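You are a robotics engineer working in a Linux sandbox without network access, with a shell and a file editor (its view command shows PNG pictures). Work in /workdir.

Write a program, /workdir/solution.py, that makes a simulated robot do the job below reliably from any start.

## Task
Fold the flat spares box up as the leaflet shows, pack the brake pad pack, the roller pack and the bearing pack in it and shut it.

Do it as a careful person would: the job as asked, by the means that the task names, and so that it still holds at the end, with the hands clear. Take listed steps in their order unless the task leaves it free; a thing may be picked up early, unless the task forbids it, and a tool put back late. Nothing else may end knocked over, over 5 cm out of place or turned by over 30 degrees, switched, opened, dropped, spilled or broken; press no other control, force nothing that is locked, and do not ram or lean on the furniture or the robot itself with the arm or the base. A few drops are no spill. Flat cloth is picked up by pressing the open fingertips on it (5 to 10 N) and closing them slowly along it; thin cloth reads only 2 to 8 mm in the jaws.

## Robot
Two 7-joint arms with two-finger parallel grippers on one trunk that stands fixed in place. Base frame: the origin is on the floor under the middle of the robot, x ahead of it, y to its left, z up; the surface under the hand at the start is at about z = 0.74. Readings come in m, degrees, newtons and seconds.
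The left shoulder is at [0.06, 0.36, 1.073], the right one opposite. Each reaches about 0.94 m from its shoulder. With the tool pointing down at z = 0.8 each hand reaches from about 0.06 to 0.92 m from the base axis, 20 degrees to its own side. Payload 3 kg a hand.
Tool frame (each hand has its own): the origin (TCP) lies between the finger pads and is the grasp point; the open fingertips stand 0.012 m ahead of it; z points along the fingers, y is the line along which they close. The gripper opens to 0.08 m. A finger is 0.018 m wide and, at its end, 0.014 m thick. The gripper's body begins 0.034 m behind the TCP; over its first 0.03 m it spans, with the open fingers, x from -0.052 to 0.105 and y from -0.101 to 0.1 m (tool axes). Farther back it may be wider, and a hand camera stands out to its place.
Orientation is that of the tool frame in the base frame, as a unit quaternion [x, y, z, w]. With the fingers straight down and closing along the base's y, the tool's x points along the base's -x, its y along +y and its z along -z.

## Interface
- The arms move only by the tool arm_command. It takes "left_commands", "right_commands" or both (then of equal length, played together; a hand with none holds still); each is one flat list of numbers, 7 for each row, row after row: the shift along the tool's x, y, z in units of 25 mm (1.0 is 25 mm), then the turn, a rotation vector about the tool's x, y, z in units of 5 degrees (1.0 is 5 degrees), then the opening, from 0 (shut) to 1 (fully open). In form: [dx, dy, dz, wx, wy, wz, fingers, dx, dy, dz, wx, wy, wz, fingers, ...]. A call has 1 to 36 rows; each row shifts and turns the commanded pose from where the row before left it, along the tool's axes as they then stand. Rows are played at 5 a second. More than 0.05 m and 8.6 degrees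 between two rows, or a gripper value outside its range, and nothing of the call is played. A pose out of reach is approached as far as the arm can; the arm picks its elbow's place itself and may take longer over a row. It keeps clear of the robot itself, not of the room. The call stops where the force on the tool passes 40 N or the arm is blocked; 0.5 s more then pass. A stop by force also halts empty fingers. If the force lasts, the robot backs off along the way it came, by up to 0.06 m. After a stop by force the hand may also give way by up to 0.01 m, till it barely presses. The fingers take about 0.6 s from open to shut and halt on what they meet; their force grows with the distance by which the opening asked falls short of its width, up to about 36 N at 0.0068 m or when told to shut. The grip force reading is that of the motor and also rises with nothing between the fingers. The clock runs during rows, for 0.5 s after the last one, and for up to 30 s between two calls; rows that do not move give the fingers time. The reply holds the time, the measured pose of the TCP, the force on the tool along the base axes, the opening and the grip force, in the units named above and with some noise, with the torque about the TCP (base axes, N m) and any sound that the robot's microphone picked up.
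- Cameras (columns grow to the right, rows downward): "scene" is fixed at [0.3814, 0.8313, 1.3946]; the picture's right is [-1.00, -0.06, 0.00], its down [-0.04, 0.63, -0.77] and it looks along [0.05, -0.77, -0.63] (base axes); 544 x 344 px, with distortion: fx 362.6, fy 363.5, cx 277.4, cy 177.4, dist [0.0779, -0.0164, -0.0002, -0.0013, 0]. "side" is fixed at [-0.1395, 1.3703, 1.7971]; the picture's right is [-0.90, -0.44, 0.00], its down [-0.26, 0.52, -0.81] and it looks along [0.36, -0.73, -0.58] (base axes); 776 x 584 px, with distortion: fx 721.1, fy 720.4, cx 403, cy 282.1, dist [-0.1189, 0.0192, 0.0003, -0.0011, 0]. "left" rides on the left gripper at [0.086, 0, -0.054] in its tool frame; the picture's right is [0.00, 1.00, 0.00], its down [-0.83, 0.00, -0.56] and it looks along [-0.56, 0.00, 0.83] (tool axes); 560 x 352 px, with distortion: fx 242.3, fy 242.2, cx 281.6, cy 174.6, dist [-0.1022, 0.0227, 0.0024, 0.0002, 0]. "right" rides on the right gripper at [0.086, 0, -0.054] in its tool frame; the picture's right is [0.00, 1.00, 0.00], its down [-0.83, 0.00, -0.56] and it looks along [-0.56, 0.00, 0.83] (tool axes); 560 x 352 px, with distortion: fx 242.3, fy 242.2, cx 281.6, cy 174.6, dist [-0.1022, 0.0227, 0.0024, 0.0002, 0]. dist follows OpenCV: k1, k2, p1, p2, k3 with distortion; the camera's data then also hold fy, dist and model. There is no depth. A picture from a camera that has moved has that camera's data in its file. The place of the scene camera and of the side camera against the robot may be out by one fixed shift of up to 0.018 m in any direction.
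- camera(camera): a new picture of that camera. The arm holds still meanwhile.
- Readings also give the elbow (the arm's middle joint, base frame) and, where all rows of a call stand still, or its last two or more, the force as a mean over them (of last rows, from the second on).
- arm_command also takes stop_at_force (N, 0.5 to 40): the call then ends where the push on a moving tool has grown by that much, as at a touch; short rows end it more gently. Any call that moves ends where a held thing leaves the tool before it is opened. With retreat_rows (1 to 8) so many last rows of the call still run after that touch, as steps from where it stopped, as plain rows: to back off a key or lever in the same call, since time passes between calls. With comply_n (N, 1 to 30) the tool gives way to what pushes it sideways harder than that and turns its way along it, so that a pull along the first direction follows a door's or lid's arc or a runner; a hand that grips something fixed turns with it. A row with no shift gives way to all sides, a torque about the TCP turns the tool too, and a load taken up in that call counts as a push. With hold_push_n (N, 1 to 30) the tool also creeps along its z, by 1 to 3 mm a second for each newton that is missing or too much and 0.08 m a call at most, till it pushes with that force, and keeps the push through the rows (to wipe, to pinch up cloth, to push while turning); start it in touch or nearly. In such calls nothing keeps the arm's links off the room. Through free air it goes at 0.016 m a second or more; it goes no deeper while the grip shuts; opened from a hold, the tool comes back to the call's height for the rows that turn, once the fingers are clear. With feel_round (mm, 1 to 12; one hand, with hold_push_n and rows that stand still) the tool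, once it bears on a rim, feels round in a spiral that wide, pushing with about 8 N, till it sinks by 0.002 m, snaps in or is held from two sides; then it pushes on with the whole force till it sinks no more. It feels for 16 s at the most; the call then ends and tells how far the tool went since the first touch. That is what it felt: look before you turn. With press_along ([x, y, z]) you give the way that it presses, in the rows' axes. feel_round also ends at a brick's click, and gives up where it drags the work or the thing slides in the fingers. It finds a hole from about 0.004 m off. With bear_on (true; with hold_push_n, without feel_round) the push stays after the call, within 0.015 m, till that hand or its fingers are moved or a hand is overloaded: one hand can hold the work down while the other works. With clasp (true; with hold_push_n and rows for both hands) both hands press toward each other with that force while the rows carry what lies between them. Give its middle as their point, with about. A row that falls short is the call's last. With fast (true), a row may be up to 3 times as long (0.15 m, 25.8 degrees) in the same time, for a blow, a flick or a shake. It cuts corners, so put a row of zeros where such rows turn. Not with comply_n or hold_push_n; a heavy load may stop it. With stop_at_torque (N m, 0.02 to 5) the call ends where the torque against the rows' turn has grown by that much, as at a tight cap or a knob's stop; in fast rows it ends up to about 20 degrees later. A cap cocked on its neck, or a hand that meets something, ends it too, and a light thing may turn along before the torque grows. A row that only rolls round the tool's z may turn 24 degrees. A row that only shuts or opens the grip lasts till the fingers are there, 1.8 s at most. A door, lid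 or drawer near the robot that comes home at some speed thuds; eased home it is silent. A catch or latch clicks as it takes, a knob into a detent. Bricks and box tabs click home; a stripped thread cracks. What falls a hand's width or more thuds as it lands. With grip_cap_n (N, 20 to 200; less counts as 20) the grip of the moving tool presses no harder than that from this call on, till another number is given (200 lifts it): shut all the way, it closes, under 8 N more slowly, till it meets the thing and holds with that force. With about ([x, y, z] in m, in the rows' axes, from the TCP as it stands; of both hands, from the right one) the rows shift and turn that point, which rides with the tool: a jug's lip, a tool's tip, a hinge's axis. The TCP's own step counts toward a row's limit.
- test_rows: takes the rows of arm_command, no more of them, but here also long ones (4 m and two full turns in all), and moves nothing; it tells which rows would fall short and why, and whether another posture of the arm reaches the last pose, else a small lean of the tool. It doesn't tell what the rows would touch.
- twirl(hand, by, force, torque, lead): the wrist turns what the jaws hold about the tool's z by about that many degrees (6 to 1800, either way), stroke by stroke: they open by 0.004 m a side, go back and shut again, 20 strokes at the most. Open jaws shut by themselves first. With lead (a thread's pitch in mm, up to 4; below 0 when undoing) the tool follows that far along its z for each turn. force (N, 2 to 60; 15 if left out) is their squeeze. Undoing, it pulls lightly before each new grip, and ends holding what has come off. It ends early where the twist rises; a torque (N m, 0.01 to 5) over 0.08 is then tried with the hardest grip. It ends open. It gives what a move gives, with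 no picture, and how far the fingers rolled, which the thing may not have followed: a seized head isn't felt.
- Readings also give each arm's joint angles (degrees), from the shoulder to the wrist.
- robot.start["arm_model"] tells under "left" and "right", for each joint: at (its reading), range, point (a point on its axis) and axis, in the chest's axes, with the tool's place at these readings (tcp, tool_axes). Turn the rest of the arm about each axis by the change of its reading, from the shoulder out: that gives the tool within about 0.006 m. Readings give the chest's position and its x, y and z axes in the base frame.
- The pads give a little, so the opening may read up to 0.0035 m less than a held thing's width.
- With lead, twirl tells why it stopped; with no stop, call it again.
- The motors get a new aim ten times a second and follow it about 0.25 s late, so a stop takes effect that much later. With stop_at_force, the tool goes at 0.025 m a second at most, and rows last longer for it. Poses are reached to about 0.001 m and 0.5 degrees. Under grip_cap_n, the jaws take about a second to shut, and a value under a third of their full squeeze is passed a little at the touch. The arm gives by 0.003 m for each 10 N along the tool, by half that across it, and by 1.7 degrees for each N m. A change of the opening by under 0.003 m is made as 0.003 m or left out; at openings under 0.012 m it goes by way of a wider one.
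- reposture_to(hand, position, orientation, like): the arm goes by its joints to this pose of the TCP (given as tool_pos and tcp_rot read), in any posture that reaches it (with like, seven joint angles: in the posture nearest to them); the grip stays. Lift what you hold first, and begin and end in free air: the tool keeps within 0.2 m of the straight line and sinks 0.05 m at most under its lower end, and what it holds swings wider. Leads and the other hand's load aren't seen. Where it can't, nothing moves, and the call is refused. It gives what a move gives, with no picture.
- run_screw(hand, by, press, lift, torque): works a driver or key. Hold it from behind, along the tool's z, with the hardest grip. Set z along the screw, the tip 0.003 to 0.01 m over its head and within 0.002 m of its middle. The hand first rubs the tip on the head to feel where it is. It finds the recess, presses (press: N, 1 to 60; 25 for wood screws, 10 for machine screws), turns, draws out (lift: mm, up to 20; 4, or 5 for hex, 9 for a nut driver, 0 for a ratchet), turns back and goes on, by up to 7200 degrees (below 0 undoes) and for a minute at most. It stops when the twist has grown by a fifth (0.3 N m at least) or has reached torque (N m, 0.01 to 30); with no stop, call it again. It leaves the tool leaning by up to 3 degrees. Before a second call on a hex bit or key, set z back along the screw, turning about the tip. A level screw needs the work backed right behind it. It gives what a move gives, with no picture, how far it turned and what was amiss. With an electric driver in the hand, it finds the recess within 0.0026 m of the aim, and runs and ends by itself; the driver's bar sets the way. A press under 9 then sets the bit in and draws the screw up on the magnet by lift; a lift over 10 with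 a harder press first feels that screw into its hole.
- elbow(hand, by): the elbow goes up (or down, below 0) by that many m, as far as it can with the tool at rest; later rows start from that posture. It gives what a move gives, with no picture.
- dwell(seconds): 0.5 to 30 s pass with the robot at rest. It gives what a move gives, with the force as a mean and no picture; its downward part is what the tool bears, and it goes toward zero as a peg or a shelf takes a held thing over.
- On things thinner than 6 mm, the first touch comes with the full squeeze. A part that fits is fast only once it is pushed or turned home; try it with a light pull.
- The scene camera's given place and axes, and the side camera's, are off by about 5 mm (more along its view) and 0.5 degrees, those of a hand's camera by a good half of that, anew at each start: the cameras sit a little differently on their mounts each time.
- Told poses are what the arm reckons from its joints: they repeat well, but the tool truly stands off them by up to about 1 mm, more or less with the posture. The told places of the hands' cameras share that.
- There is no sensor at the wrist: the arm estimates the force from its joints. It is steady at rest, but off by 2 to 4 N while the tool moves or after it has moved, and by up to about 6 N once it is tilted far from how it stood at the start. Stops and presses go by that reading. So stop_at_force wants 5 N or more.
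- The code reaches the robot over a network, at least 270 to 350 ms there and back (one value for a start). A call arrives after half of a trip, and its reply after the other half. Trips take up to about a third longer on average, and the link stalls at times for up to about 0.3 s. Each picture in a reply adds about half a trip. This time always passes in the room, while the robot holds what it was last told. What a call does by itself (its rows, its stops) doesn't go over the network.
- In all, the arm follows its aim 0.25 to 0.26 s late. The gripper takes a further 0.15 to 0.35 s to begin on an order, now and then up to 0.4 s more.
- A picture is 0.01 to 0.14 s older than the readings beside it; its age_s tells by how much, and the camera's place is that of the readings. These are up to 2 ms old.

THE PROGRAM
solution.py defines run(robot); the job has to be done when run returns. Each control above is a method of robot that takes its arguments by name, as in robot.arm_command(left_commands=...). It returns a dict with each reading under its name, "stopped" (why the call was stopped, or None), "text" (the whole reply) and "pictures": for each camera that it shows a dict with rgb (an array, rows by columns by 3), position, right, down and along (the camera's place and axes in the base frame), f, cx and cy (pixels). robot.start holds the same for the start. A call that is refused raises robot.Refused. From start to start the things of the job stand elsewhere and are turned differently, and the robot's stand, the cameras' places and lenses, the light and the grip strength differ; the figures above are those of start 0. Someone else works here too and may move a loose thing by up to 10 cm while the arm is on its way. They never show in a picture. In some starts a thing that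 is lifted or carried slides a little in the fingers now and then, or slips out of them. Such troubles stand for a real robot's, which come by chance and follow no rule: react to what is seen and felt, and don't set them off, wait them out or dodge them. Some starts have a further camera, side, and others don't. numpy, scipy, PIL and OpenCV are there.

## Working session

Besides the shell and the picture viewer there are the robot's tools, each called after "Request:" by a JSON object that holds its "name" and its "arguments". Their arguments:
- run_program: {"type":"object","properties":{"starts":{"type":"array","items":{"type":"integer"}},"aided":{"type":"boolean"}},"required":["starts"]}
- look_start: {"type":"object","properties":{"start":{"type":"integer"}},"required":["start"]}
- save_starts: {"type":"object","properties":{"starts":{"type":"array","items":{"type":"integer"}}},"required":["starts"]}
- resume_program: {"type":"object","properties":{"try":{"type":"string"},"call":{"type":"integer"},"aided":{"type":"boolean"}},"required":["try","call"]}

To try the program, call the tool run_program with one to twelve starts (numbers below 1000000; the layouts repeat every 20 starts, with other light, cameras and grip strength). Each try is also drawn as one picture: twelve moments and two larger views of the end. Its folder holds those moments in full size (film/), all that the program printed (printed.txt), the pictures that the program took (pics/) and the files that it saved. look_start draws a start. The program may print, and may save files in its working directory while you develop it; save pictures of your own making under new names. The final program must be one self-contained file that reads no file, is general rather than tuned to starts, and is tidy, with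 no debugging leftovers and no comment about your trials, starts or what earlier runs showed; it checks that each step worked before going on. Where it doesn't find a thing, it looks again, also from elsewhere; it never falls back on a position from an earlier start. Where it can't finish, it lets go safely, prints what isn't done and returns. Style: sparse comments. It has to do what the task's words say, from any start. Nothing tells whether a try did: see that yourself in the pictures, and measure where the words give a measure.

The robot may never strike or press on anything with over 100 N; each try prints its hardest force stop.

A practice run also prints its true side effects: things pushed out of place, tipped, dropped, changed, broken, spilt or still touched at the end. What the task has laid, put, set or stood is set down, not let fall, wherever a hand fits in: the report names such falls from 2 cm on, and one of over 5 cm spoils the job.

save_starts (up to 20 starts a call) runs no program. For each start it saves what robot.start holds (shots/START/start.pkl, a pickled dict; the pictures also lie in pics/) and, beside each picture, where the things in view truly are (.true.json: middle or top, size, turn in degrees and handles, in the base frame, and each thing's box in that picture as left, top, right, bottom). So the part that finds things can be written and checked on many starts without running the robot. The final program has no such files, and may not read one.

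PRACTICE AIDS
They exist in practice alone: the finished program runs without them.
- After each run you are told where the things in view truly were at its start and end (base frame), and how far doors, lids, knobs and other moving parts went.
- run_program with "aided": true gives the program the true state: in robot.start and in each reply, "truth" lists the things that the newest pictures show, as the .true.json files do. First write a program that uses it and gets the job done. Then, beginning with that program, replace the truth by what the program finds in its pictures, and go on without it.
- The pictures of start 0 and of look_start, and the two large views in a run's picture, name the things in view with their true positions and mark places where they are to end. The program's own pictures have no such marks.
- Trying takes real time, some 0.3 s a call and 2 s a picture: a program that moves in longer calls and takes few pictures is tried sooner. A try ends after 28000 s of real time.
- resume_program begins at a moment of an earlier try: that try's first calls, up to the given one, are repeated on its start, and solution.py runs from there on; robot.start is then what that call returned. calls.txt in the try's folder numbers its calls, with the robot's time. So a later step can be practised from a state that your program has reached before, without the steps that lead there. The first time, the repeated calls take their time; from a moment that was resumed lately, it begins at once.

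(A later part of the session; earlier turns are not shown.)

```bash
cd /workdir && ls -la . src dev /tmp/*.py && cat src/a_rig.py
```

```text
-rw-r--r-- 1 agent agent 2286 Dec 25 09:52 /tmp/e.py
-rw-r--r-- 1 agent agent 1230 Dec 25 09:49 /tmp/lay.py
-rw-r--r-- 1 agent agent  673 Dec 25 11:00 /tmp/lf.py
-rw-r--r-- 1 agent agent  452 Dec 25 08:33 /tmp/p.py
-rw-r--r-- 1 agent agent  606 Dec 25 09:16 /tmp/p2.py
-rw-r--r-- 1 agent agent 2021 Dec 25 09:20 /tmp/p3.py
-rw-r--r-- 1 agent agent  906 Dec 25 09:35 /tmp/p4.py
-rw-r--r-- 1 agent agent  693 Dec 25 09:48 /tmp/p5.py
-rw-r--r-- 1 agent agent  711 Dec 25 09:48 /tmp/p6.py
-rw-r--r-- 1 agent agent 1947 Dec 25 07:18 /tmp/pry.py
-rw-r--r-- 1 agent agent 2177 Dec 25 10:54 /tmp/r.py
-rw-r--r-- 1 agent agent  124 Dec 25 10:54 /tmp/r2.py
-rw-r--r-- 1 agent agent  702 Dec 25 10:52 /tmp/r3.py
-rw-r--r-- 1 agent agent  420 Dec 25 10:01 /tmp/sw.py
-rw-r--r-- 1 agent agent  611 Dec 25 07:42 /tmp/t.py
-rw-r--r-- 1 agent agent  775 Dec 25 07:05 /tmp/top.py
-rw-r--r-- 1 agent agent  822 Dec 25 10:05 /tmp/tr.py

.:
total 56
drwxr-xr-x  8 agent agent  4096 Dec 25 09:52 .
drwxr-xr-x 22 root  root   4096 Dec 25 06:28 ..
drwxr-xr-x  2 agent agent  4096 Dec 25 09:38 dev
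drwxr-xr-x  2 agent agent  4096 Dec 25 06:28 pics
drwxr-xr-x 62 agent agent  4096 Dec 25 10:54 runs
drwxr-xr-x 22 agent agent  4096 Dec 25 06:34 shots
-rw-r--r--  1 agent agent 21959 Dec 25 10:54 solution.py
drwxr-xr-x  2 agent agent  4096 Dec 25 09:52 src
drwxr-xr-x  3 agent agent  4096 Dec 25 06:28 start0

dev:
total 84
drwxr-xr-x 2 agent agent 4096 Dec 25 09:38 .
drwxr-xr-x 8 agent agent 4096 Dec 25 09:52 ..
-rw-r--r-- 1 agent agent 1795 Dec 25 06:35 base0.py
-rw-r--r-- 1 agent agent 6904 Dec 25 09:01 base1.py
-rw-r--r-- 1 agent agent  483 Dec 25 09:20 clr.py
-rw-r--r-- 1 agent agent 6790 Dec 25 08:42 fold1.py
-rw-r--r-- 1 agent agent 4660 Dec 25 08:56 fold2.py
-rw-r--r-- 1 agent agent 2671 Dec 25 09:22 fold3.py
-rw-r--r-- 1 agent agent 1647 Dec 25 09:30 fold4.py
-rw-r--r-- 1 agent agent 1363 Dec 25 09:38 fold5.py
-rw-r--r-- 1 agent agent  380 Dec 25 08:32 log.py
-rw-r--r-- 1 agent agent 8938 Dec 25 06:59 model.py
-rw-r--r-- 1 agent agent  332 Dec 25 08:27 mont.py
-rw-r--r-- 1 agent agent 1506 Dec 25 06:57 plan.py
-rw-r--r-- 1 agent agent  193 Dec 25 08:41 rd.py
-rw-r--r-- 1 agent agent  571 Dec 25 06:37 vis0.py

src:
total 32
drwxr-xr-x 2 agent agent 4096 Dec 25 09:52 .
drwxr-xr-x 8 agent agent 4096 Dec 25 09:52 ..
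-rw-r--r-- 1 agent agent 8152 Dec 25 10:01 a_rig.py
-rw-r--r-- 1 agent agent 8898 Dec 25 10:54 c_steps.py
-rw-r--r-- 1 agent agent 2608 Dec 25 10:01 dbg.py
"""Folds the flat spares box, packs the three packs in it and shuts it.

Lengths are in mm and angles in degrees. Poses are those of the fingertips in a work frame that lies on the table,
mostly the box's own: origin in the middle of its base, y toward the lid, x toward the wall farther from the robot.
"""
import cv2
import numpy as np
from scipy.spatial.transform import Rotation

X, Y, Z = np.eye(3)
HANDS = ('left', 'right')
TABLE = 740.0
TIP = 12.0
CARD = 2.8


class Trouble(Exception):
    pass


def sin(a):
    return np.sin(np.radians(a))


def cos(a):
    return np.cos(np.radians(a))


def unit(v):
    return np.asarray(v, float) / np.linalg.norm(v)


def wrap(a, period=360):
    return (a + period / 2) % period - period / 2


def rot(axis, angle):
    return Rotation.from_rotvec(unit(axis) * np.radians(angle)).as_matrix()


def rotvec(R):
    return np.degrees(Rotation.from_matrix(R).as_rotvec())


def pol(az):
    return np.array([cos(az), sin(az), 0.0])


def rigid(R=np.eye(3), p=(0, 0, 0)):
    T = np.eye(4)
    T[:3, :3], T[:3, 3] = R, p
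    return T


def att(az, lean=0):
    """Fingers down, the hand's camera toward azimuth az, the wrist leaning that way by lean."""
    return rot(pol(az + 90), lean) @ np.column_stack([pol(az), pol(az + 90) * -1, -Z])


# ---------------------------------------------------------------- arms

SHOULDER = {'left': np.array([60, 360, 1073.0]), 'right': np.array([60, -360, 1073.0])}
LINKS = [(0, 0, 0), (0, 0, -90), (0, 316, 90), (82.5, 0, 90), (-82.5, 384, -90), (0, 0, 90), (88, 0, 90)]
JOINT_SIGN, JOINT_ZERO = np.array([1, 1, 1, -1, 1, -1, 1]), np.array([0, 0, 0, 0, 0, 180, 45])
JOINT_LO, JOINT_HI = np.array([-164, -99, -164, 6, -164, -33, -209]), np.array([164, 99, 164, 174, 164, 179, 119])


def link_frames(hand, q):
    T, frames = rigid(p=SHOULDER['right']), []
    for (a, d, twist), angle in zip(LINKS, JOINT_SIGN * np.asarray(q) + JOINT_ZERO):
        ct, st, c, s = cos(twist), sin(twist), cos(angle), sin(angle)
        T = T @ np.array([[c, -s, 0, a], [s * ct, c * ct, -st, -d * st], [s * st, c * st, ct, d * ct], [0, 0, 0, 1]])
        frames.append(T)
    frames.append(T @ rigid(rot(Z, 135), 207 * Z))
    mirror = np.diag([1, -1 if hand == 'left' else 1, 1, 1])
    return [mirror @ f @ mirror for f in frames]


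def swivel(hand, q):
    """How far the elbow is swung outward from straight up."""
    frames = link_frames(hand, q)
    wrist, elbow = unit(frames[4][:3, 3] - SHOULDER[hand]), frames[3][:3, 3] - SHOULDER[hand]
    up = unit(Z - wrist * wrist[2])
    return np.degrees(np.arctan2(elbow @ np.cross(up, wrist) * (1 if hand == 'left' else -1), elbow @ up))


def joints_for(hand, p, R, elbow):
    """Joint angles for a pose of the TCP, as far from their limits as can be found."""
    def miss(q):
        T = link_frames(hand, q)[-1]
        return np.r_[(p - T[:3, 3]) / 5, rotvec(R @ T[:3, :3].T), 0.3 * wrap(elbow - swivel(hand, q))]

    found = []
    for roll in (-45, -140, 50):
        q = np.array([0, 50, 50, 125, -60, 45, roll], float)
        for _ in range(30):
            e = miss(q)
            if np.abs(e).max() < 0.05:
                break
            J = np.column_stack([(e - miss(q + 0.01 * d)) / 0.01 for d in np.eye(7)])
            dq = np.linalg.solve(J.T @ J + 1e-4 * np.eye(7), J.T @ e)
            q = np.clip(q + dq * min(1, 20 / np.abs(dq).max()), JOINT_LO, JOINT_HI)
        found.append((min((q - JOINT_LO).min(), (JOINT_HI - q).min()) - 20 * np.abs(e).max(), tuple(q)))
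    return list(max(found)[1])


def way(p=None, R=None, gap=None):
    """A waypoint; what is left out stays as it is."""
    return None if p is None else np.array(p, float), R, gap


STILL = way()


class Rig:
    def __init__(self, robot):
        self.robot, self.reply, self.heard = robot, robot.start, ''
        self.origin, self.axes = TABLE * Z, np.eye(3)
        self.target = {h: self.tcp(h) for h in HANDS}
        self.opening = {h: self.gap(h) for h in HANDS}

    def set_frame(self, x=0.0, y=0.0, yaw=0.0):
        self.origin, self.axes = np.array([x, y, TABLE]), rot(Z, yaw)

    def tcp(self, hand):
        return (1000 * np.array(self.reply[hand + '_tool_pos']),
                Rotation.from_quat(self.reply[hand + '_tcp_rot']).as_matrix())

    def _to_frame(self, p, R):
        return self.axes.T @ (p + TIP * R[:, 2] - self.origin), self.axes.T @ R

    def _to_tcp(self, p, R):
        R = self.axes @ R
        return self.origin + self.axes @ p - TIP * R[:, 2], R

    def tip(self, hand):
        return self._to_frame(*self.tcp(hand))

    def aim(self, hand):
        return self._to_frame(*self.target[hand])

    def lag(self, hand):
        return self.tip(hand)[0] - self.aim(hand)[0]

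    def force(self, hand):
        return self.axes.T @ np.array(self.reply[hand + '_contact_force'])

    def gap(self, hand):
        return min(80.0, 1000 * self.reply[hand + '_finger_gap'])

    def _rows(self, hand, waypoints, step, turn):
        (p0, R0), gap, rows = self.aim(hand), self.opening[hand], []
        for p, R, g in waypoints:
            p, R, gap = p0 if p is None else p, R0 if R is None else R, gap if g is None else g
            w = rotvec(R0.T @ R)
            n = int(np.ceil(max(1, np.linalg.norm(p - p0) / step, np.linalg.norm(w) / turn) - 1e-6))
            rows += [(p0 + (p - p0) * k / n, R0 @ Rotation.from_rotvec(np.radians(w) * k / n).as_matrix(), gap)
                     for k in range(1, n + 1)]
            p0, R0 = p, R
        return rows

    def move(self, step=35, turn=8, options=None, **paths):
        """Plays the waypoints of one hand or both. True if stop_at_force ended the move."""
        plan = {h: self._rows(h, path, step, turn) for h, path in paths.items()}
        done, total = 0, max(map(len, plan.values()))
        while done < total:
            commands = {}
            for hand, rows in plan.items():
                numbers = []
                for k in range(done, min(done + 36, total)):
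                    p, R, self.opening[hand] = rows[min(k, len(rows) - 1)]
                    (p0, R0), (p, R) = self.target[hand], self._to_tcp(p, R)
                    numbers += [*R0.T @ (p - p0) / 25, *rotvec(R0.T @ R) / 5, self.opening[hand] / 80]
                    self.target[hand] = p, R
                commands[hand + '_commands'] = [float(v) for v in numbers]
            self.reply = self.robot.arm_command(**commands, **(options or {}))
            self.heard += str(self.reply.get('heard', ''))
            why = self.reply['stopped']
            if not why:
                done += 36
                continue
            if 'held thing left' in why:
                plan.update({h: [(*self.aim(h), self.opening[h])] for h in HANDS if h not in plan})
            self.target = {h: self.tcp(h) for h in HANDS}
            if 'as was asked' in why:
                return True
            if 'held thing left' not in why:
                raise Trouble(why)
            done += max(1, int(why.split('row ')[1].split()[0].strip(':')) - 1)
        return False

    def go(self, hand, *waypoints, **how):
        return self.move(**{hand: waypoints}, **how)

    def wait(self, seconds):
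        self.reply = self.robot.dwell(seconds=seconds)

    def posture(self, hand, p, R, elbow):
        """Goes to a pose in free air and, if there is a way, arrives with the elbow swung outward by elbow."""
        at, axes = self._to_tcp(np.array(p, float), R)
        try:
            self.reply = self.robot.reposture_to(
                hand=hand, position=[float(v) for v in at / 1000],
                orientation=[float(v) for v in Rotation.from_matrix(axes).as_quat()],
                like=[float(v) for v in joints_for(hand, at, axes, elbow)])
        except self.robot.Refused as e:
            log('posture refused', hand, p, elbow, e, np.array(joints_for(hand, at, axes, elbow)))
            self.go(hand, way(p, R))
            return False
        self.target[hand] = self.tcp(hand)
        if self.reply['stopped']:
            self.target = {h: self.tcp(h) for h in HANDS}
            raise Trouble(self.reply['stopped'])
        return True
```

```bash
cd /workdir && cat src/c_steps.py src/dbg.py /tmp/r.py /tmp/r2.py
```

```text
# ---------------------------------------------------------------- hand work

def bear_down(g, hand, force, idle, steps=3):
    for _ in range(steps):
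        missing = force - (g.force(hand)[2] - idle)
        if missing < 2.5:
            break
        g.go(hand, way(g.aim(hand)[0] - Z * min(3.5, missing / 3.8)), STILL, step=2)


def press(g, hand, x, y, az, lean, gap=60, force=24, top=95):
    """Holds the card down with the fingertips; the arm's own give makes the force."""
    z = CARD + 9 * abs(sin(lean))
    g.go(hand, way([x, y, top], att(az, lean), gap), way([x, y, z + 10]))
    idle = g.force(hand)[2]
    g.go(hand, *[way([x, y, z + dz]) for dz in (6, 3, 1.5, 0, -1.2, -2.5, -4, -4)])
    bear_down(g, hand, force, idle)
    log('press', hand, g.lag(hand), g.force(hand), idle)


def let_up(g, hand, z=100):
    x, y, _ = g.tip(hand)[0]
    return [way([x, y, 14]), way([x, y, z])]


def toe(p, az, lean):
    """Shut fingers with their camera toward az and the lower edge of their other side at p."""
    R = att(az, lean)
    return way(p + 9 * R[:, 0], R, 0)


def lift_edge(g, hand, hinge, az, length, tops=(39,), push=9, extra=4):
    """Pushes against the cut edge of a flat panel and lifts it by friction, so that its crease leaves it ajar."""
    out, lean = pol(az), -6

    def at(r, z):
        return toe(hinge + out * r + Z * z, az, lean)

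    def arc(angle, r):
        return at(r * cos(angle), level + 1 + r * sin(angle))

    def felt():
        p, R = g.tip(hand)
        p = p - 9 * R[:, 0] - hinge
        return p @ out, p[2]

    g.go(hand, at(length - 14, 90), at(length - 14, 17), at(length - 14, 10), at(length - 14, 6))
    g.go(hand, at(length - 14, 0.5), STILL, step=1.4)
    level = felt()[1] - CARD
    g.go(hand, at(length - 14, 9), at(length + 15, 9), step=12)
    for top in tops:
        z = level + 3
        for r, height in ((14, 3), (10, 1.8), (7, 1.1), (4, 0.8)):
            g.go(hand, at(length + r, z), step=2)
            z += np.clip(level + max(0.8, height - 0.8) - felt()[1], -1.3, 1)
        idle, r = g.force(hand) @ out, length - 2.5
        while True:
            g.go(hand, at(r, z), STILL, step=1.5)
            pushed, give = g.force(hand) @ out - idle, felt()[0] - r
            if give > 7 or (give > 2.6 and pushed > push - 1):
                break
            if r < length - 15:
                raise Trouble('the edge of the card is not where it was seen')
            r -= np.clip((push + 1 - pushed) / 3, 1, 2.5)
        hinge = hinge + out * (felt()[0] - length)
        log('lift', hand, 'lev %.1f z %.1f edge %.1f give %.1f push %.1f' % (level, felt()[1], r + give - length, give, pushed))
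        g.go(hand, *[arc(a, length - give - extra * min(1, a / 16)) for a in np.arange(0, top + 1, 150 / length)[1:]])
        log('  top r %.1f' % (np.hypot(felt()[0], felt()[1] - level) - length), g.force(hand))
        g.go(hand, *[STILL] * 6, *[arc(a, length - 3) for a in np.linspace(top, 5, 8)], arc(5, length + 2), at(length + 15, 7), step=9)
    return hinge + Z * level


def bend(g, hand, hinge, az, length, top, hold, swing=0):
    """Gets under a panel that stands ajar and pushes it over to top, from where it springs back part of the way."""
    out = pol(az)

    def at(angle, back=0):
        lean = np.interp(angle, [30, 100], [-8, 6])
        normal = out * sin(angle) - Z * cos(angle)
        edge = hinge + Z * CARD / 2 + length * (out * cos(angle) + Z * sin(angle)) + normal * CARD / 2
        along = max(angle, 92.5 - lean)
        p = (edge - 11 * (out * cos(along) + Z * sin(along)) - out * np.interp(angle, [9, 19, 50, 70], [0, 3, 2, 0])
             + normal * (back - np.interp(angle, [50, 70], [0, 1.6])))
        p[2] = max(p[2], hinge[2] + 2)
        return toe(p, az + swing * np.clip((angle - 20) / 40, 0, 1), lean)

    g.go(hand, *[at(a) for a in np.linspace(9, top, int(top / 5))], step=8)
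    log('bend', g.lag(hand), g.force(hand)); show(g, 'top')
    g.wait(hold)
    g.go(hand, *[at(a, 4) for a in np.linspace(top, 70, 6)], way(at(70, 8)[0] + 60 * Z), step=20)


def fold_up(g, hand, x, y, az, length, top, hold=8, swing=0, **lift):
    hinge = lift_edge(g, hand, np.array([x, y, 0.0]), az, length, **lift)
    g.robot.camera(camera=hand); show(g, 'ajar')
    bend(g, hand, hinge, az, length, top, hold, swing)


def fold_ear(g, hand, sx, sy, top, start=-42):
    """Swings an ear in with one finger and pinches it toward its side wall with the other behind that."""
    R, z = att(90 * sy), 38
    wall = 91.5 + 46.6 / np.tan(np.radians(min(93, g.angle['far side' if sx > 0 else 'near side'])))

    def at(angle, gap=48, back=0):
        r = 42 if angle < 90 else np.interp(angle, [90, 120], [25, 45])
        inward = r * sin(angle) - (CARD / 2 + back) * cos(angle) - (17 if angle < 90 else 0)
        outward = r * cos(angle) + (CARD / 2 + back) * sin(angle)
        gap = np.interp(angle, [0, 60], [0, gap])
        return way([sx * (wall - inward + gap / 2), sy * (92.8 + outward), z], R, gap)

    first = at(start, back=9)
    pinch = at(top, CARD / 2 + 45 * sin(top) - CARD / 2 * cos(top))
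    astride = way([sx * (wall - 17), pinch[0][1], z], R, 48)
    g.go(hand, way(first[0] + 60 * Z, R, first[2]), first)
    g.go(hand, *[at(a) for a in np.linspace(start, 120, int((120 - start) / 10) + 1)[1:]], astride, pinch, STILL, STILL, step=9)
    g.wait(6)
    show(g, 'pinched')
    last = at(85, back=4)
    g.go(hand, astride, STILL, STILL, at(120), at(100, back=3), last, way(last[0] + 60 * Z), step=12)


def roll_over(g):
    """Stands the front wall up, rolls its top and the inner wall over the ears and presses the tabs into their slots."""
    R = att(-180)

    def at(y, z, gap):
        """The pad of the finger nearer the lid at y."""
        return way([0, y - gap / 2, z], R, gap)

    def stand(angle, back=0):
        return at(-103.7 - 112 * cos(angle) - 1.4 * sin(angle) - back, 112 * sin(angle) - 1.4 * cos(angle) - 8.6, 60)

    def ray(angle):
        return np.array([sin(angle), cos(angle)])

    def over(angle, gap=None):
        # The finger slides toward the crease, which keeps the wall top high enough for the tabs to clear the base.
        r = np.interp(angle, [50, 80, 90, 105, 180], [43, 52, 44, 47, 41])
        y, z = [-86.5, 54.7] + 6.7 * ray(min(0.7 * angle, 70)) + r * ray(angle) + 1.4 * ray(angle - 90)
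        return at(y - (13.5 if angle < 90 else 0), z, gap or y + 88.3)

    start = min(g.angle['front wall'] + 2, 70)
    first = stand(start, 12)
    g.go('right', way(first[0] + 40 * Z, R, 60), first)
    g.go('right', *[stand(a) for a in np.linspace(start, 88, 8)], *[over(a, 60) for a in (22, 35, 50, 65, 80, 90)], step=8)
    show(g, 'over')
    g.go('right', over(100, 60), over(108, 60), over(108), STILL, *[over(a) for a in range(112, 161, 4)], STILL, step=5)
    show(g, '160')
    g.go('right', over(166), STILL, STILL, over(172), STILL, STILL, way([0, -83.4, 16], R, 0), *[STILL] * 4, step=2,
         options=dict(grip_cap_n=200))
    show(g, 'pinched'); log(g.lag('right'), g.force('right'), g.gap('right'), g.heard)
    g.go('right', way(gap=14), STILL, STILL, way(gap=g.gap('right') + 0.1), *[STILL] * 4)
    idle = g.force('right')[2]
    g.go('right', way([0, -83.4, 4]), STILL, step=1.4)
    bear_down(g, 'right', 32, idle, 5)
    g.wait(3)
    show(g, 'pressed'); log(g.lag('right'), g.force('right'), g.heard)
    g.go('right', way([0, -83.4, 10]), way(gap=24), STILL, STILL, way([0, -83.4, 18]), way(gap=46), STILL, step=3)
    g.go('right', way([0, -83.4, 100]))


def on_front_wall(tilt=0, z=25):
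    """The right hand astride the front wall, with the tray tilted about its back crease."""
    Q, hinge = rot(X, -tilt), np.array([0, 86.5, CARD / 2])
    return way(hinge + Q @ ([0, -83.2, z] - hinge), Q @ att(-180))


def take_tray(g):
    g.go('right', way([0, -83.2, 100], att(-180), 36), on_front_wall(), way(gap=0), STILL, STILL)
    log('tray grip', g.gap('right'), g.lag('right'))


def leave_tray(g):
    g.go('right', way(gap=30), STILL, STILL, way([0, -83.2, 110]))


def slide_tray(g, x, y, yaw):
    take_tray(g)
    p, R, _ = on_front_wall()
    g.go('right', way(p + Z))
    g.set_frame(x, y, yaw)
    g.go('right', way(p + Z, R), way(p), step=12, turn=3)
    leave_tray(g)


def slide_blank(g, x, y, yaw):
    """Both hands press on the flat blank, far apart, and take it along."""
    press(g, 'left', 0, 200, 90, 12, gap=80, force=14, top=120)
    press(g, 'right', 0, -115, -90, 12, gap=80, force=14, top=120)
    shift, angle = g.axes.T @ ([x, y, TABLE] - g.origin), rotvec(g.axes.T @ rot(Z, yaw))[2]
    shares = np.linspace(0, 1, int((np.linalg.norm(shift) + 3.5 * abs(angle)) / 8) + 2)
    g.move(**{h: [way(k * shift + rot(Z, k * angle) @ g.aim(h)[0], rot(Z, k * angle) @ g.aim(h)[1]) for k in shares]
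              for h in HANDS})
    g.move(**{h: let_up(g, h, 200) for h in HANDS})
np.set_printoptions(precision=1,suppress=True,linewidth=160)
import pickle
log=print
class Logged:
    def __init__(s,robot):
        s._r=robot; s.start=robot.start; s.Refused=robot.Refused; s._f=open('log.pkl','wb'); s.T={}; s._put('start',{},robot.start)
    def _put(s,n,kw,out):
        pickle.dump((n,kw,out),s._f); s._f.flush()
        s.T.update({t['name'].replace('flat spares box ',''):t for t in out.get('truth',[])})
    def __getattr__(s,n):
        def call(**kw):
            out=getattr(s._r,n)(**kw); s._put(n,kw,out); return out
        return call
NAMES={'right side':'far side','left side':'near side','right back ear':'far back ear','left back ear':'near back ear','right front ear':'far front ear','left front ear':'near front ear','right lid wing':'far wing','left lid wing':'near wing','lid flap':'flap'}
def show(g,tag):
    T=g.robot.T; b=T.get('flat spares box')
    if not b: return
    ab=lambda n:''.join(w[0] for w in n.split()) if n!='lid' else n
    print('##',tag,'t',g.reply['t'],g.axes.T@(np.array(b['centre'])*1000-g.origin),b['yaw'],b['tilt'],' '.join(f"{ab(n)}={t['now']:.0f}" for n,t in sorted(T.items()) if 'now' in t and abs(t['now'])>0.5))
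def look(g,tag,cams=HANDS):
    for c in cams: g.robot.camera(camera=c)
    show(g,'LOOK '+tag); T=g.robot.T; b=T['flat spares box']
    g.box=(b['centre'][0]*1000,b['centre'][1]*1000,b['yaw']); g.set_frame(*g.box)
    g.angle={NAMES.get(n,n):t['now'] for n,t in T.items() if 'now' in t}
PACKS={'brake pad pack':(80,50,21),'roller pack':(68,46,20),'bearing pack':(48,48,19)}
def pack_pose(g,n):
    t=g.robot.T[n]; return t['centre'][0]*1000,t['centre'][1]*1000,t['yaw']
def pick(g,n):
    g.set_frame(); old=None
    while old!=pack_pose(g,n):
        x,y,yaw=old=pack_pose(g,n); az=wrap(yaw+90,180)-90
        g.go('right',way([x,y,130],att(az),PACKS[n][1]+22)); g.robot.camera(camera='right')
        if old==pack_pose(g,n): g.go('right',way([x,y,60])); g.robot.camera(camera='right')
    g.go('right',way([x,y,30]),way([x,y,11]),step=25); g.go('right',way(gap=0),STILL,options=dict(grip_cap_n=25)); g.go('right',way([x,y,120])); log('picked',g.gap('right'),g.force('right'))
def put(g,n,x,y,az,floor=0):
    g.go('right',way([x,y,120],att(az)),way([x,y,floor+17])); g.go('right',way([x,y,floor+11]),STILL,step=1.5); log('put',g.lag('right'),g.force('right'))
    g.go('right',way(gap=PACKS[n][1]+7),STILL,STILL,way([x,y,150]))
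def sw(g): log('sw',*[f"{h} {swivel(h,g.reply[h+'_joint angles']):.0f} {np.array(g.reply[h+'_joint angles']).round()}" for h in HANDS])
def sink(g,h,d=8): p,R=g.target[h]; g.target[h]=(p-d*Z,R)
def sides(g):
    g.posture('left',[150,40,200],att(0),55); g.posture('right',[-60,-60,200],att(-170,10),38); look(g,'flat')
    press(g,'right',-45,-10,-170,17); fold_up(g,'left',91.5,15,0,53.5,159); look(g,'far side')
    g.go('right',*let_up(g,'right',40),way([-150,-15,95],att(180),0))
    press(g,'left',38,10,0,15); look(g,'held'); fold_up(g,'right',-91.5,-15,180,53.5,159,swing=15); look(g,'near side')
    g.move(left=let_up(g,'left',130),right=[way([-60,-150,130],att(-130))])
def ears(g):
    g.move(left=[way([0,150,130],att(90),48)],right=[way([0,-150,130],att(-90),76)]); look(g,'sides')
    press(g,'right',0,-178,-90,10,76)
    fold_ear(g,'left',-1,1,157); look(g,'ear'); fold_ear(g,'left',1,1,157); look(g,'ear')
    g.go('right',*let_up(g,'right',110)); press(g,'left',0,165,90,10,76); look(g,'held')
    fold_ear(g,'right',1,-1,138); look(g,'ear'); fold_ear(g,'right',-1,-1,138); g.go('right',way([0,-150,130])); look(g,'ears')
def front(g):
    fold_up(g,'right',0,-86.5,-90,112,90,hold=4,tops=(17,45),push=7.5,extra=2); look(g,'front')
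    roll_over(g); g.go('right',way([0,-150,130],att(-90))); look(g,'rolled')
    g.go('left',*let_up(g,'left',150))
def lid_at(x,y,yaw): return x+221.5*sin(yaw),y-221.5*cos(yaw),yaw
def wings(g,top=150):
    g.go('left',way([60,300,200],att(45))); slide_tray(g,*lid_at(450,185,25)); look(g,'dragged')
    g.posture('left',[60,260,200],att(10),60); g.posture('right',[-150,200,200],att(-170),30); sw(g); look(g,'wings')
    press(g,'left',50,235,10,20); fold_up(g,'right',-87.5,220,180,45.5,top,swing=15); look(g,'near wing'); sw(g)
    g.go('left',*let_up(g,'left',40),way([150,255,95],att(0),0))
    press(g,'right',-35,235,-170,15); look(g,'held'); fold_up(g,'left',87.5,255,0,45.5,top); look(g,'far wing'); sw(g)
    g.go('right',*let_up(g,'right',130))
def run(robot):
    g=Rig(Logged(robot)); look(g,'start',()); g.set_frame()
    g.move(left=[way([420,300,260],att(90))],right=[way([450,-200,260],att(-90))])
    pick(g,'roller pack'); put(g,'roller pack',660,-240,-180+10); g.go('right',way([450,-250,200],att(-90)))
    look(g,'cleared'); slide_blank(g,450,50,15); look(g,'slid')
    sides(g); ears(g); front(g)
def run(robot):
    g=Rig(Logged(robot)); sink(g,'left',6.4); look(g,'start'); g.go('left',*let_up(g,'left',150)); wings(g)
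```

```bash
cd /workdir && ls runs/061_start2 runs/061_start2/film runs/061_start2/pics && tail -40 runs/061_start2/printed.txt && cat dev/fold3.py dev/fold4.py dev/fold5.py
```

```text
runs/061_start2:
calls.txt
film
film.png
log.pkl
pics
printed.txt
solution.py

runs/061_start2/film:
00_346s.png
01_365s.png
02_365s.png
03_386s.png
04_408s.png
05_408s.png
06_433s.png
07_433s.png
08_456s.png
09_485s.png
10_485s.png
11_500s.png

runs/061_start2/pics:
206_left.json
206_left.png
207_right.json
207_right.png
215_left.json
215_left.png
216_right.json
216_right.png
219_left.json
219_left.png
220_right.json
220_right.png
238_right.json
238_right.png
243_left.json
243_left.png
244_right.json
244_right.png
251_left.json
251_left.png
253_right.json
253_right.png
265_left.json
265_left.png
270_left.json
270_left.png
271_right.json
271_right.png
## LOOK start t 372.2 [455.  62.   2.] 12.0 0 bw=-1 fw=90 iw=96 lbe=93 lfe=90 ls=89 lid=1 rbe=89 rs=89 wt=83
tray grip 9.4 [ 0.3  0.6 -0.6]
## LOOK dragged t 388.8 [ 0.2 -0.4  1. ] 25.0 0 fw=90 iw=98 lbe=93 lfe=90 ls=89 lid=1 rbe=89 rs=89 wt=82
sw left 59 [-80.  58.  98. 141. -62.  70. -87.] right 28 [-15.  28.  78. 128. -35.  52.  50.]
## LOOK wings t 393.6 [0. 0. 1.] 25.0 0 fw=90 iw=98 lbe=93 lfe=90 ls=89 rbe=89 rs=89 wt=82
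press left [-0.2  0.7  9.1] [-4.   7.8 24.3] 0.3
lift right lev 0.1 z 0.9 edge -2.1 give 3.9 push 8.1
  top r -2.5 [-14.   -4.7   3.4]
## ajar t 425.4 [ 3.1 -0.4  2. ] 25.0 0 fw=90 iw=98 lbe=93 lfe=90 llw=9 ls=89 rbe=89 rs=89 wt=82
bend [0.2 0.6 1.3] [-0.4 -0.6  1.8]
## top t 432.9 [ 3.1 -0.4  2. ] 25.0 0 fw=90 iw=98 lbe=93 lfe=90 llw=151 ls=89 rbe=89 rs=89 wt=82
## LOOK near wing t 444.3 [ 3.1 -0.4  2. ] 25.0 0 fw=90 iw=98 lbe=93 lfe=90 llw=89 ls=89 rbe=89 rs=89 wt=82
sw left 64 [-61.  72.  67. 129. -67.  60. -93.] right 32 [  6.  41.  55. 120. -49.  45.  51.]
press right [ 0.7 -0.3  9.4] [-3.9 -4.7 22.2] -1.2
## LOOK held t 455.5 [-0.9  0.4  2. ] 25.0 0 fw=90 iw=98 lbe=93 lfe=90 llw=89 ls=89 rbe=89 rs=89 wt=82
lift left lev 0.3 z 1.2 edge 1.1 give 4.6 push 9.5
  top r -0.5 [16.2  2.3  5.2]
## ajar t 477.9 [0.8 1.8 2. ] 25.0 0 fw=90 iw=98 lbe=92 lfe=90 llw=89 ls=89 rbe=89 rlw=12 rs=89 wt=81
bend [1.1 0.6 2.3] [ 3.2 -0.   2.7]
## top t 485.3 [0.8 1.8 2. ] 25.0 0 fw=90 iw=98 lbe=92 lfe=90 llw=89 ls=89 rbe=89 rlw=149 rs=89 wt=81
## LOOK far wing t 496.8 [0.8 1.8 2. ] 25.0 0 fw=90 iw=98 lbe=92 lfe=90 llw=89 ls=89 rbe=89 rlw=89 rs=89 wt=81
sw left 58 [-67.  60.  77. 132. -74.  62. -98.] right 30 [ 20.  53.  37. 106. -72.  32.  70.]
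def tipped(th,y=-83.2,z=25):
    Q=rot(X,-th); c=np.array([0,86.5,1.4]); return c+Q@(np.array([0,y,z])-c),Q@att(-180)
def back(g):
    g.move(left=[(g.meas('left')[0]+[0,0,10],),([60,300,150],att(90),0)],right=[([0,-83.2,90],att(-180),0.4)],quiet=True); g.setbox()
    g.move(right=[tipped(0),(None,None,0),(None,),(None,),(None,)],quiet=True)
    d=g.B.T@np.array([0,-40-g.O[1],0]); g.move(right=[(tipped(0)[0]+Z*1,),(tipped(0)[0]+Z*1+d,),(tipped(0)[0]+d,)],step=12,quiet=True); g.show('dragged',['left','right']); g.setbox()
    g.posture('left',[0,400,150],att(90,0,10),50)
    g.move(right=[tipped(t) for t in range(5,56,5)]+[(None,)]*10+[tipped(t) for t in range(50,-1,-5)],quiet=True); g.show('creased',['left']); print(err(g,'right'))
    th=g.truth()['back wall']['now']
    def arc(th,r,back=0):
        s,k=np.sin(np.radians(th)),np.cos(np.radians(th)); return toe([0,86.5+r*k+1.4*s+back,1.4+r*s-1.4*k],90,-25)
    g.move(left=[(arc(th-5,280)[0]+Z*40,),arc(th-5,280),arc(th-5,245)]+[arc(t,240) for t in np.linspace(th-3,45,8)],step=25,quiet=True); g.show('45')
    for a,b in((45,70),(70,90),(90,100)):
        g.move(left=[arc(t,np.interp(t,[45,70,90],[240,230,218])) for t in np.arange(a,b+1,5)],step=25,quiet=True); g.show(b); print(err(g,'left'),err(g,'right'),g.last['left_joint angles'])
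    g.last=g.r.dwell(seconds=4)
    g.move(left=[arc(t,240,6) for t in np.linspace(88,35,9)]+[arc(35,290),([100,420,220],att(90))],quiet=True); g.show('set',['left','right'])
    th=g.truth()['back wall']['now']+g.truth()['lid']['now']+2
    g.move(right=[tipped(t) for t in np.linspace(0,th,14)]+[(None,None,0.5),(None,),(None,),(None,),tipped(th,z=90)],quiet=True); g.show('laid',['left','right'])
    g.move(right=[([-60,100,260],att(-165))],quiet=True)
def setlid(g):
    b=g.truth()['lid']; a=np.array(b['axis']); g.B=rot(Z,np.degrees(np.arctan2(a[1],a[0]))); g.O=np.array(b['pivot'])*1000-g.B@[0,139.5,0]; g.O[2]=740
def wings(g,top=140):
    setlid(g); print(g.O)
    g.posture('left',[60,290,200],att(0,0,0),60); g.posture('right',[-160,215,220],att(-170,0,0),30)
    press(g,'left',[45,255],att(0,20,12)); setlid(g)
    lev=lift_edge(g,'right',[-87.5,225],180,45.5); setlid(g); fold(g,'right',[-87.5,225],180,45.5,g.truth()['left lid wing']['now']-4,top,lev,yaw=15)
    g.move(left=[([45,255,25],),([150,260,90],att(0),0)],quiet=True); setlid(g)
    press(g,'right',[-42,215],att(-165,-14,-12)); setlid(g)
    lev=lift_edge(g,'left',[87.5,255],0,45.5); setlid(g); fold(g,'left',[87.5,255],0,45.5,g.truth()['right lid wing']['now']-4,top,lev)
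    g.move(right=[([-42,215,25],),([-42,215,130],)],quiet=True); setlid(g); g.show('wings',['left','right','side'])
def reear(g):
    g.move(left=[(g.meas('left')[0]+[0,0,10],),([0,170,130],att(90),0.6)],right=[([0,-83.2,90],att(-180),0.4)],quiet=True); g.setbox()
    g.move(right=[tipped(0),(None,None,0),(None,),(None,),(None,)],quiet=True)
    g.move(right=[(None,None,0.4),(None,),(None,),([0,-83.2,90],),([0,-160,130],att(-90))],quiet=True)
    ear(g,'left',1,1,90,157,a0=50); g.setbox(); ear(g,'left',-1,1,90,157,a0=50); g.setbox()
def drag(g,y):
    g.move(left=[([60,300,150],att(90),0)],right=[([0,-83.2,90],att(-180),0.4)],quiet=True); g.setbox()
    g.move(right=[tipped(0),(None,None,0),(None,),(None,),(None,)],quiet=True)
    d=g.B.T@np.array([0,y-g.O[1],0]); g.move(right=[(tipped(0)[0]+Z*1,),(tipped(0)[0]+Z*1+d,),(tipped(0)[0]+d,)],step=12,quiet=True); g.show('dragged',['left','right']); g.setbox()
    g.move(right=[(None,None,0.4),(None,),(None,),([0,-83.2,110],),([-60,100,200],att(-165))],quiet=True)
def wings(g,top=140):
    g.setbox()
    g.posture('left',[60,290,200],att(0,0,0),60); g.posture('right',[-160,215,220],att(-170,0,0),30)
    press(g,'left',[45,255],att(0,20,12)); g.setbox()
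    lev=lift_edge(g,'right',[-87.5,225],180,45.5); g.setbox(); fold(g,'right',[-87.5,225],180,45.5,g.truth()['left lid wing']['now']-4,top,lev,yaw=15)
    g.move(left=[([45,255,25],),([150,260,90],att(0),0)],quiet=True); g.setbox()
    press(g,'right',[-42,215],att(-165,-14,-12)); g.setbox()
    lev=lift_edge(g,'left',[87.5,255],0,45.5); g.setbox(); fold(g,'left',[87.5,255],0,45.5,g.truth()['right lid wing']['now']-4,top,lev)
    g.move(right=[([-42,215,25],),([-42,170,130],)],quiet=True); g.setbox(); g.show('wings',['left','right','side'])
def hold(az,lean): return att(az,*(pol(az)[:2]*lean))
def lift2(g,h,c,az,L,name,top=40,d=3.5,lean=8,dth=4,split=True):
    o=pol(az); c=np.array([*c,0.])
    at=lambda r,z:toe(c+o*r+Z*z,az,lean)
    def tip():
        p,R=g.meas(h); q=p-9*R[:,0]-c; return q@o,q[2]
    g.move(**{h:[at(L+8,90),at(L+8,15),at(L+8,8),at(L+8,4)]},quiet=True)
    g.move(**{h:[at(L+8,-2),(None,)]},step=1.2,quiet=True); lev=tip()[1]
    r=L-3.5
    g.move(**{h:[at(L+8,lev-0.5),at(L+1,lev-0.7),at(r,lev-1.2),(None,)]},step=1.3,quiet=True)
    while tip()[0]-r<2.2 and r>L-10:
        r-=1.5; g.move(**{h:[at(r,lev-1.2),(None,)]},quiet=True)
    re=tip()[0]; print(name,'lev %.1f edge %.1f defl %.1f'%(lev,re-L,re-r),g.force(h)@o,'z %.1f'%(tip()[1]-lev))
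    c0=c+o*(re-L); arc=lambda th,r:toe(c0+o*r*np.cos(np.radians(th))+Z*(lev+r*np.sin(np.radians(th))),az,lean)
    out=[]
    for ts in (np.array_split(np.arange(dth,top+1,dth),5) if split else [np.arange(dth,top+1,dth)]):
        g.move(**{h:[arc(t,L-d) for t in ts]},quiet=True); a,z=tip(); a-=re-L; z-=lev
        out.append('%d:%.0f/%.0f r%.1f'%(ts[-1],np.degrees(np.arctan2(z,a)),g.truth()[name]['now'],np.hypot(a,z)-L))
    print('   ',' | '.join(out))
    g.move(**{h:[arc(top,L+6)]+[arc(t,L+7) for t in np.linspace(top,4,5)[1:]]},step=12,quiet=True); g.show('set')
    g.move(**{h:[at(L+10,90)]},quiet=True)
    return lev
```

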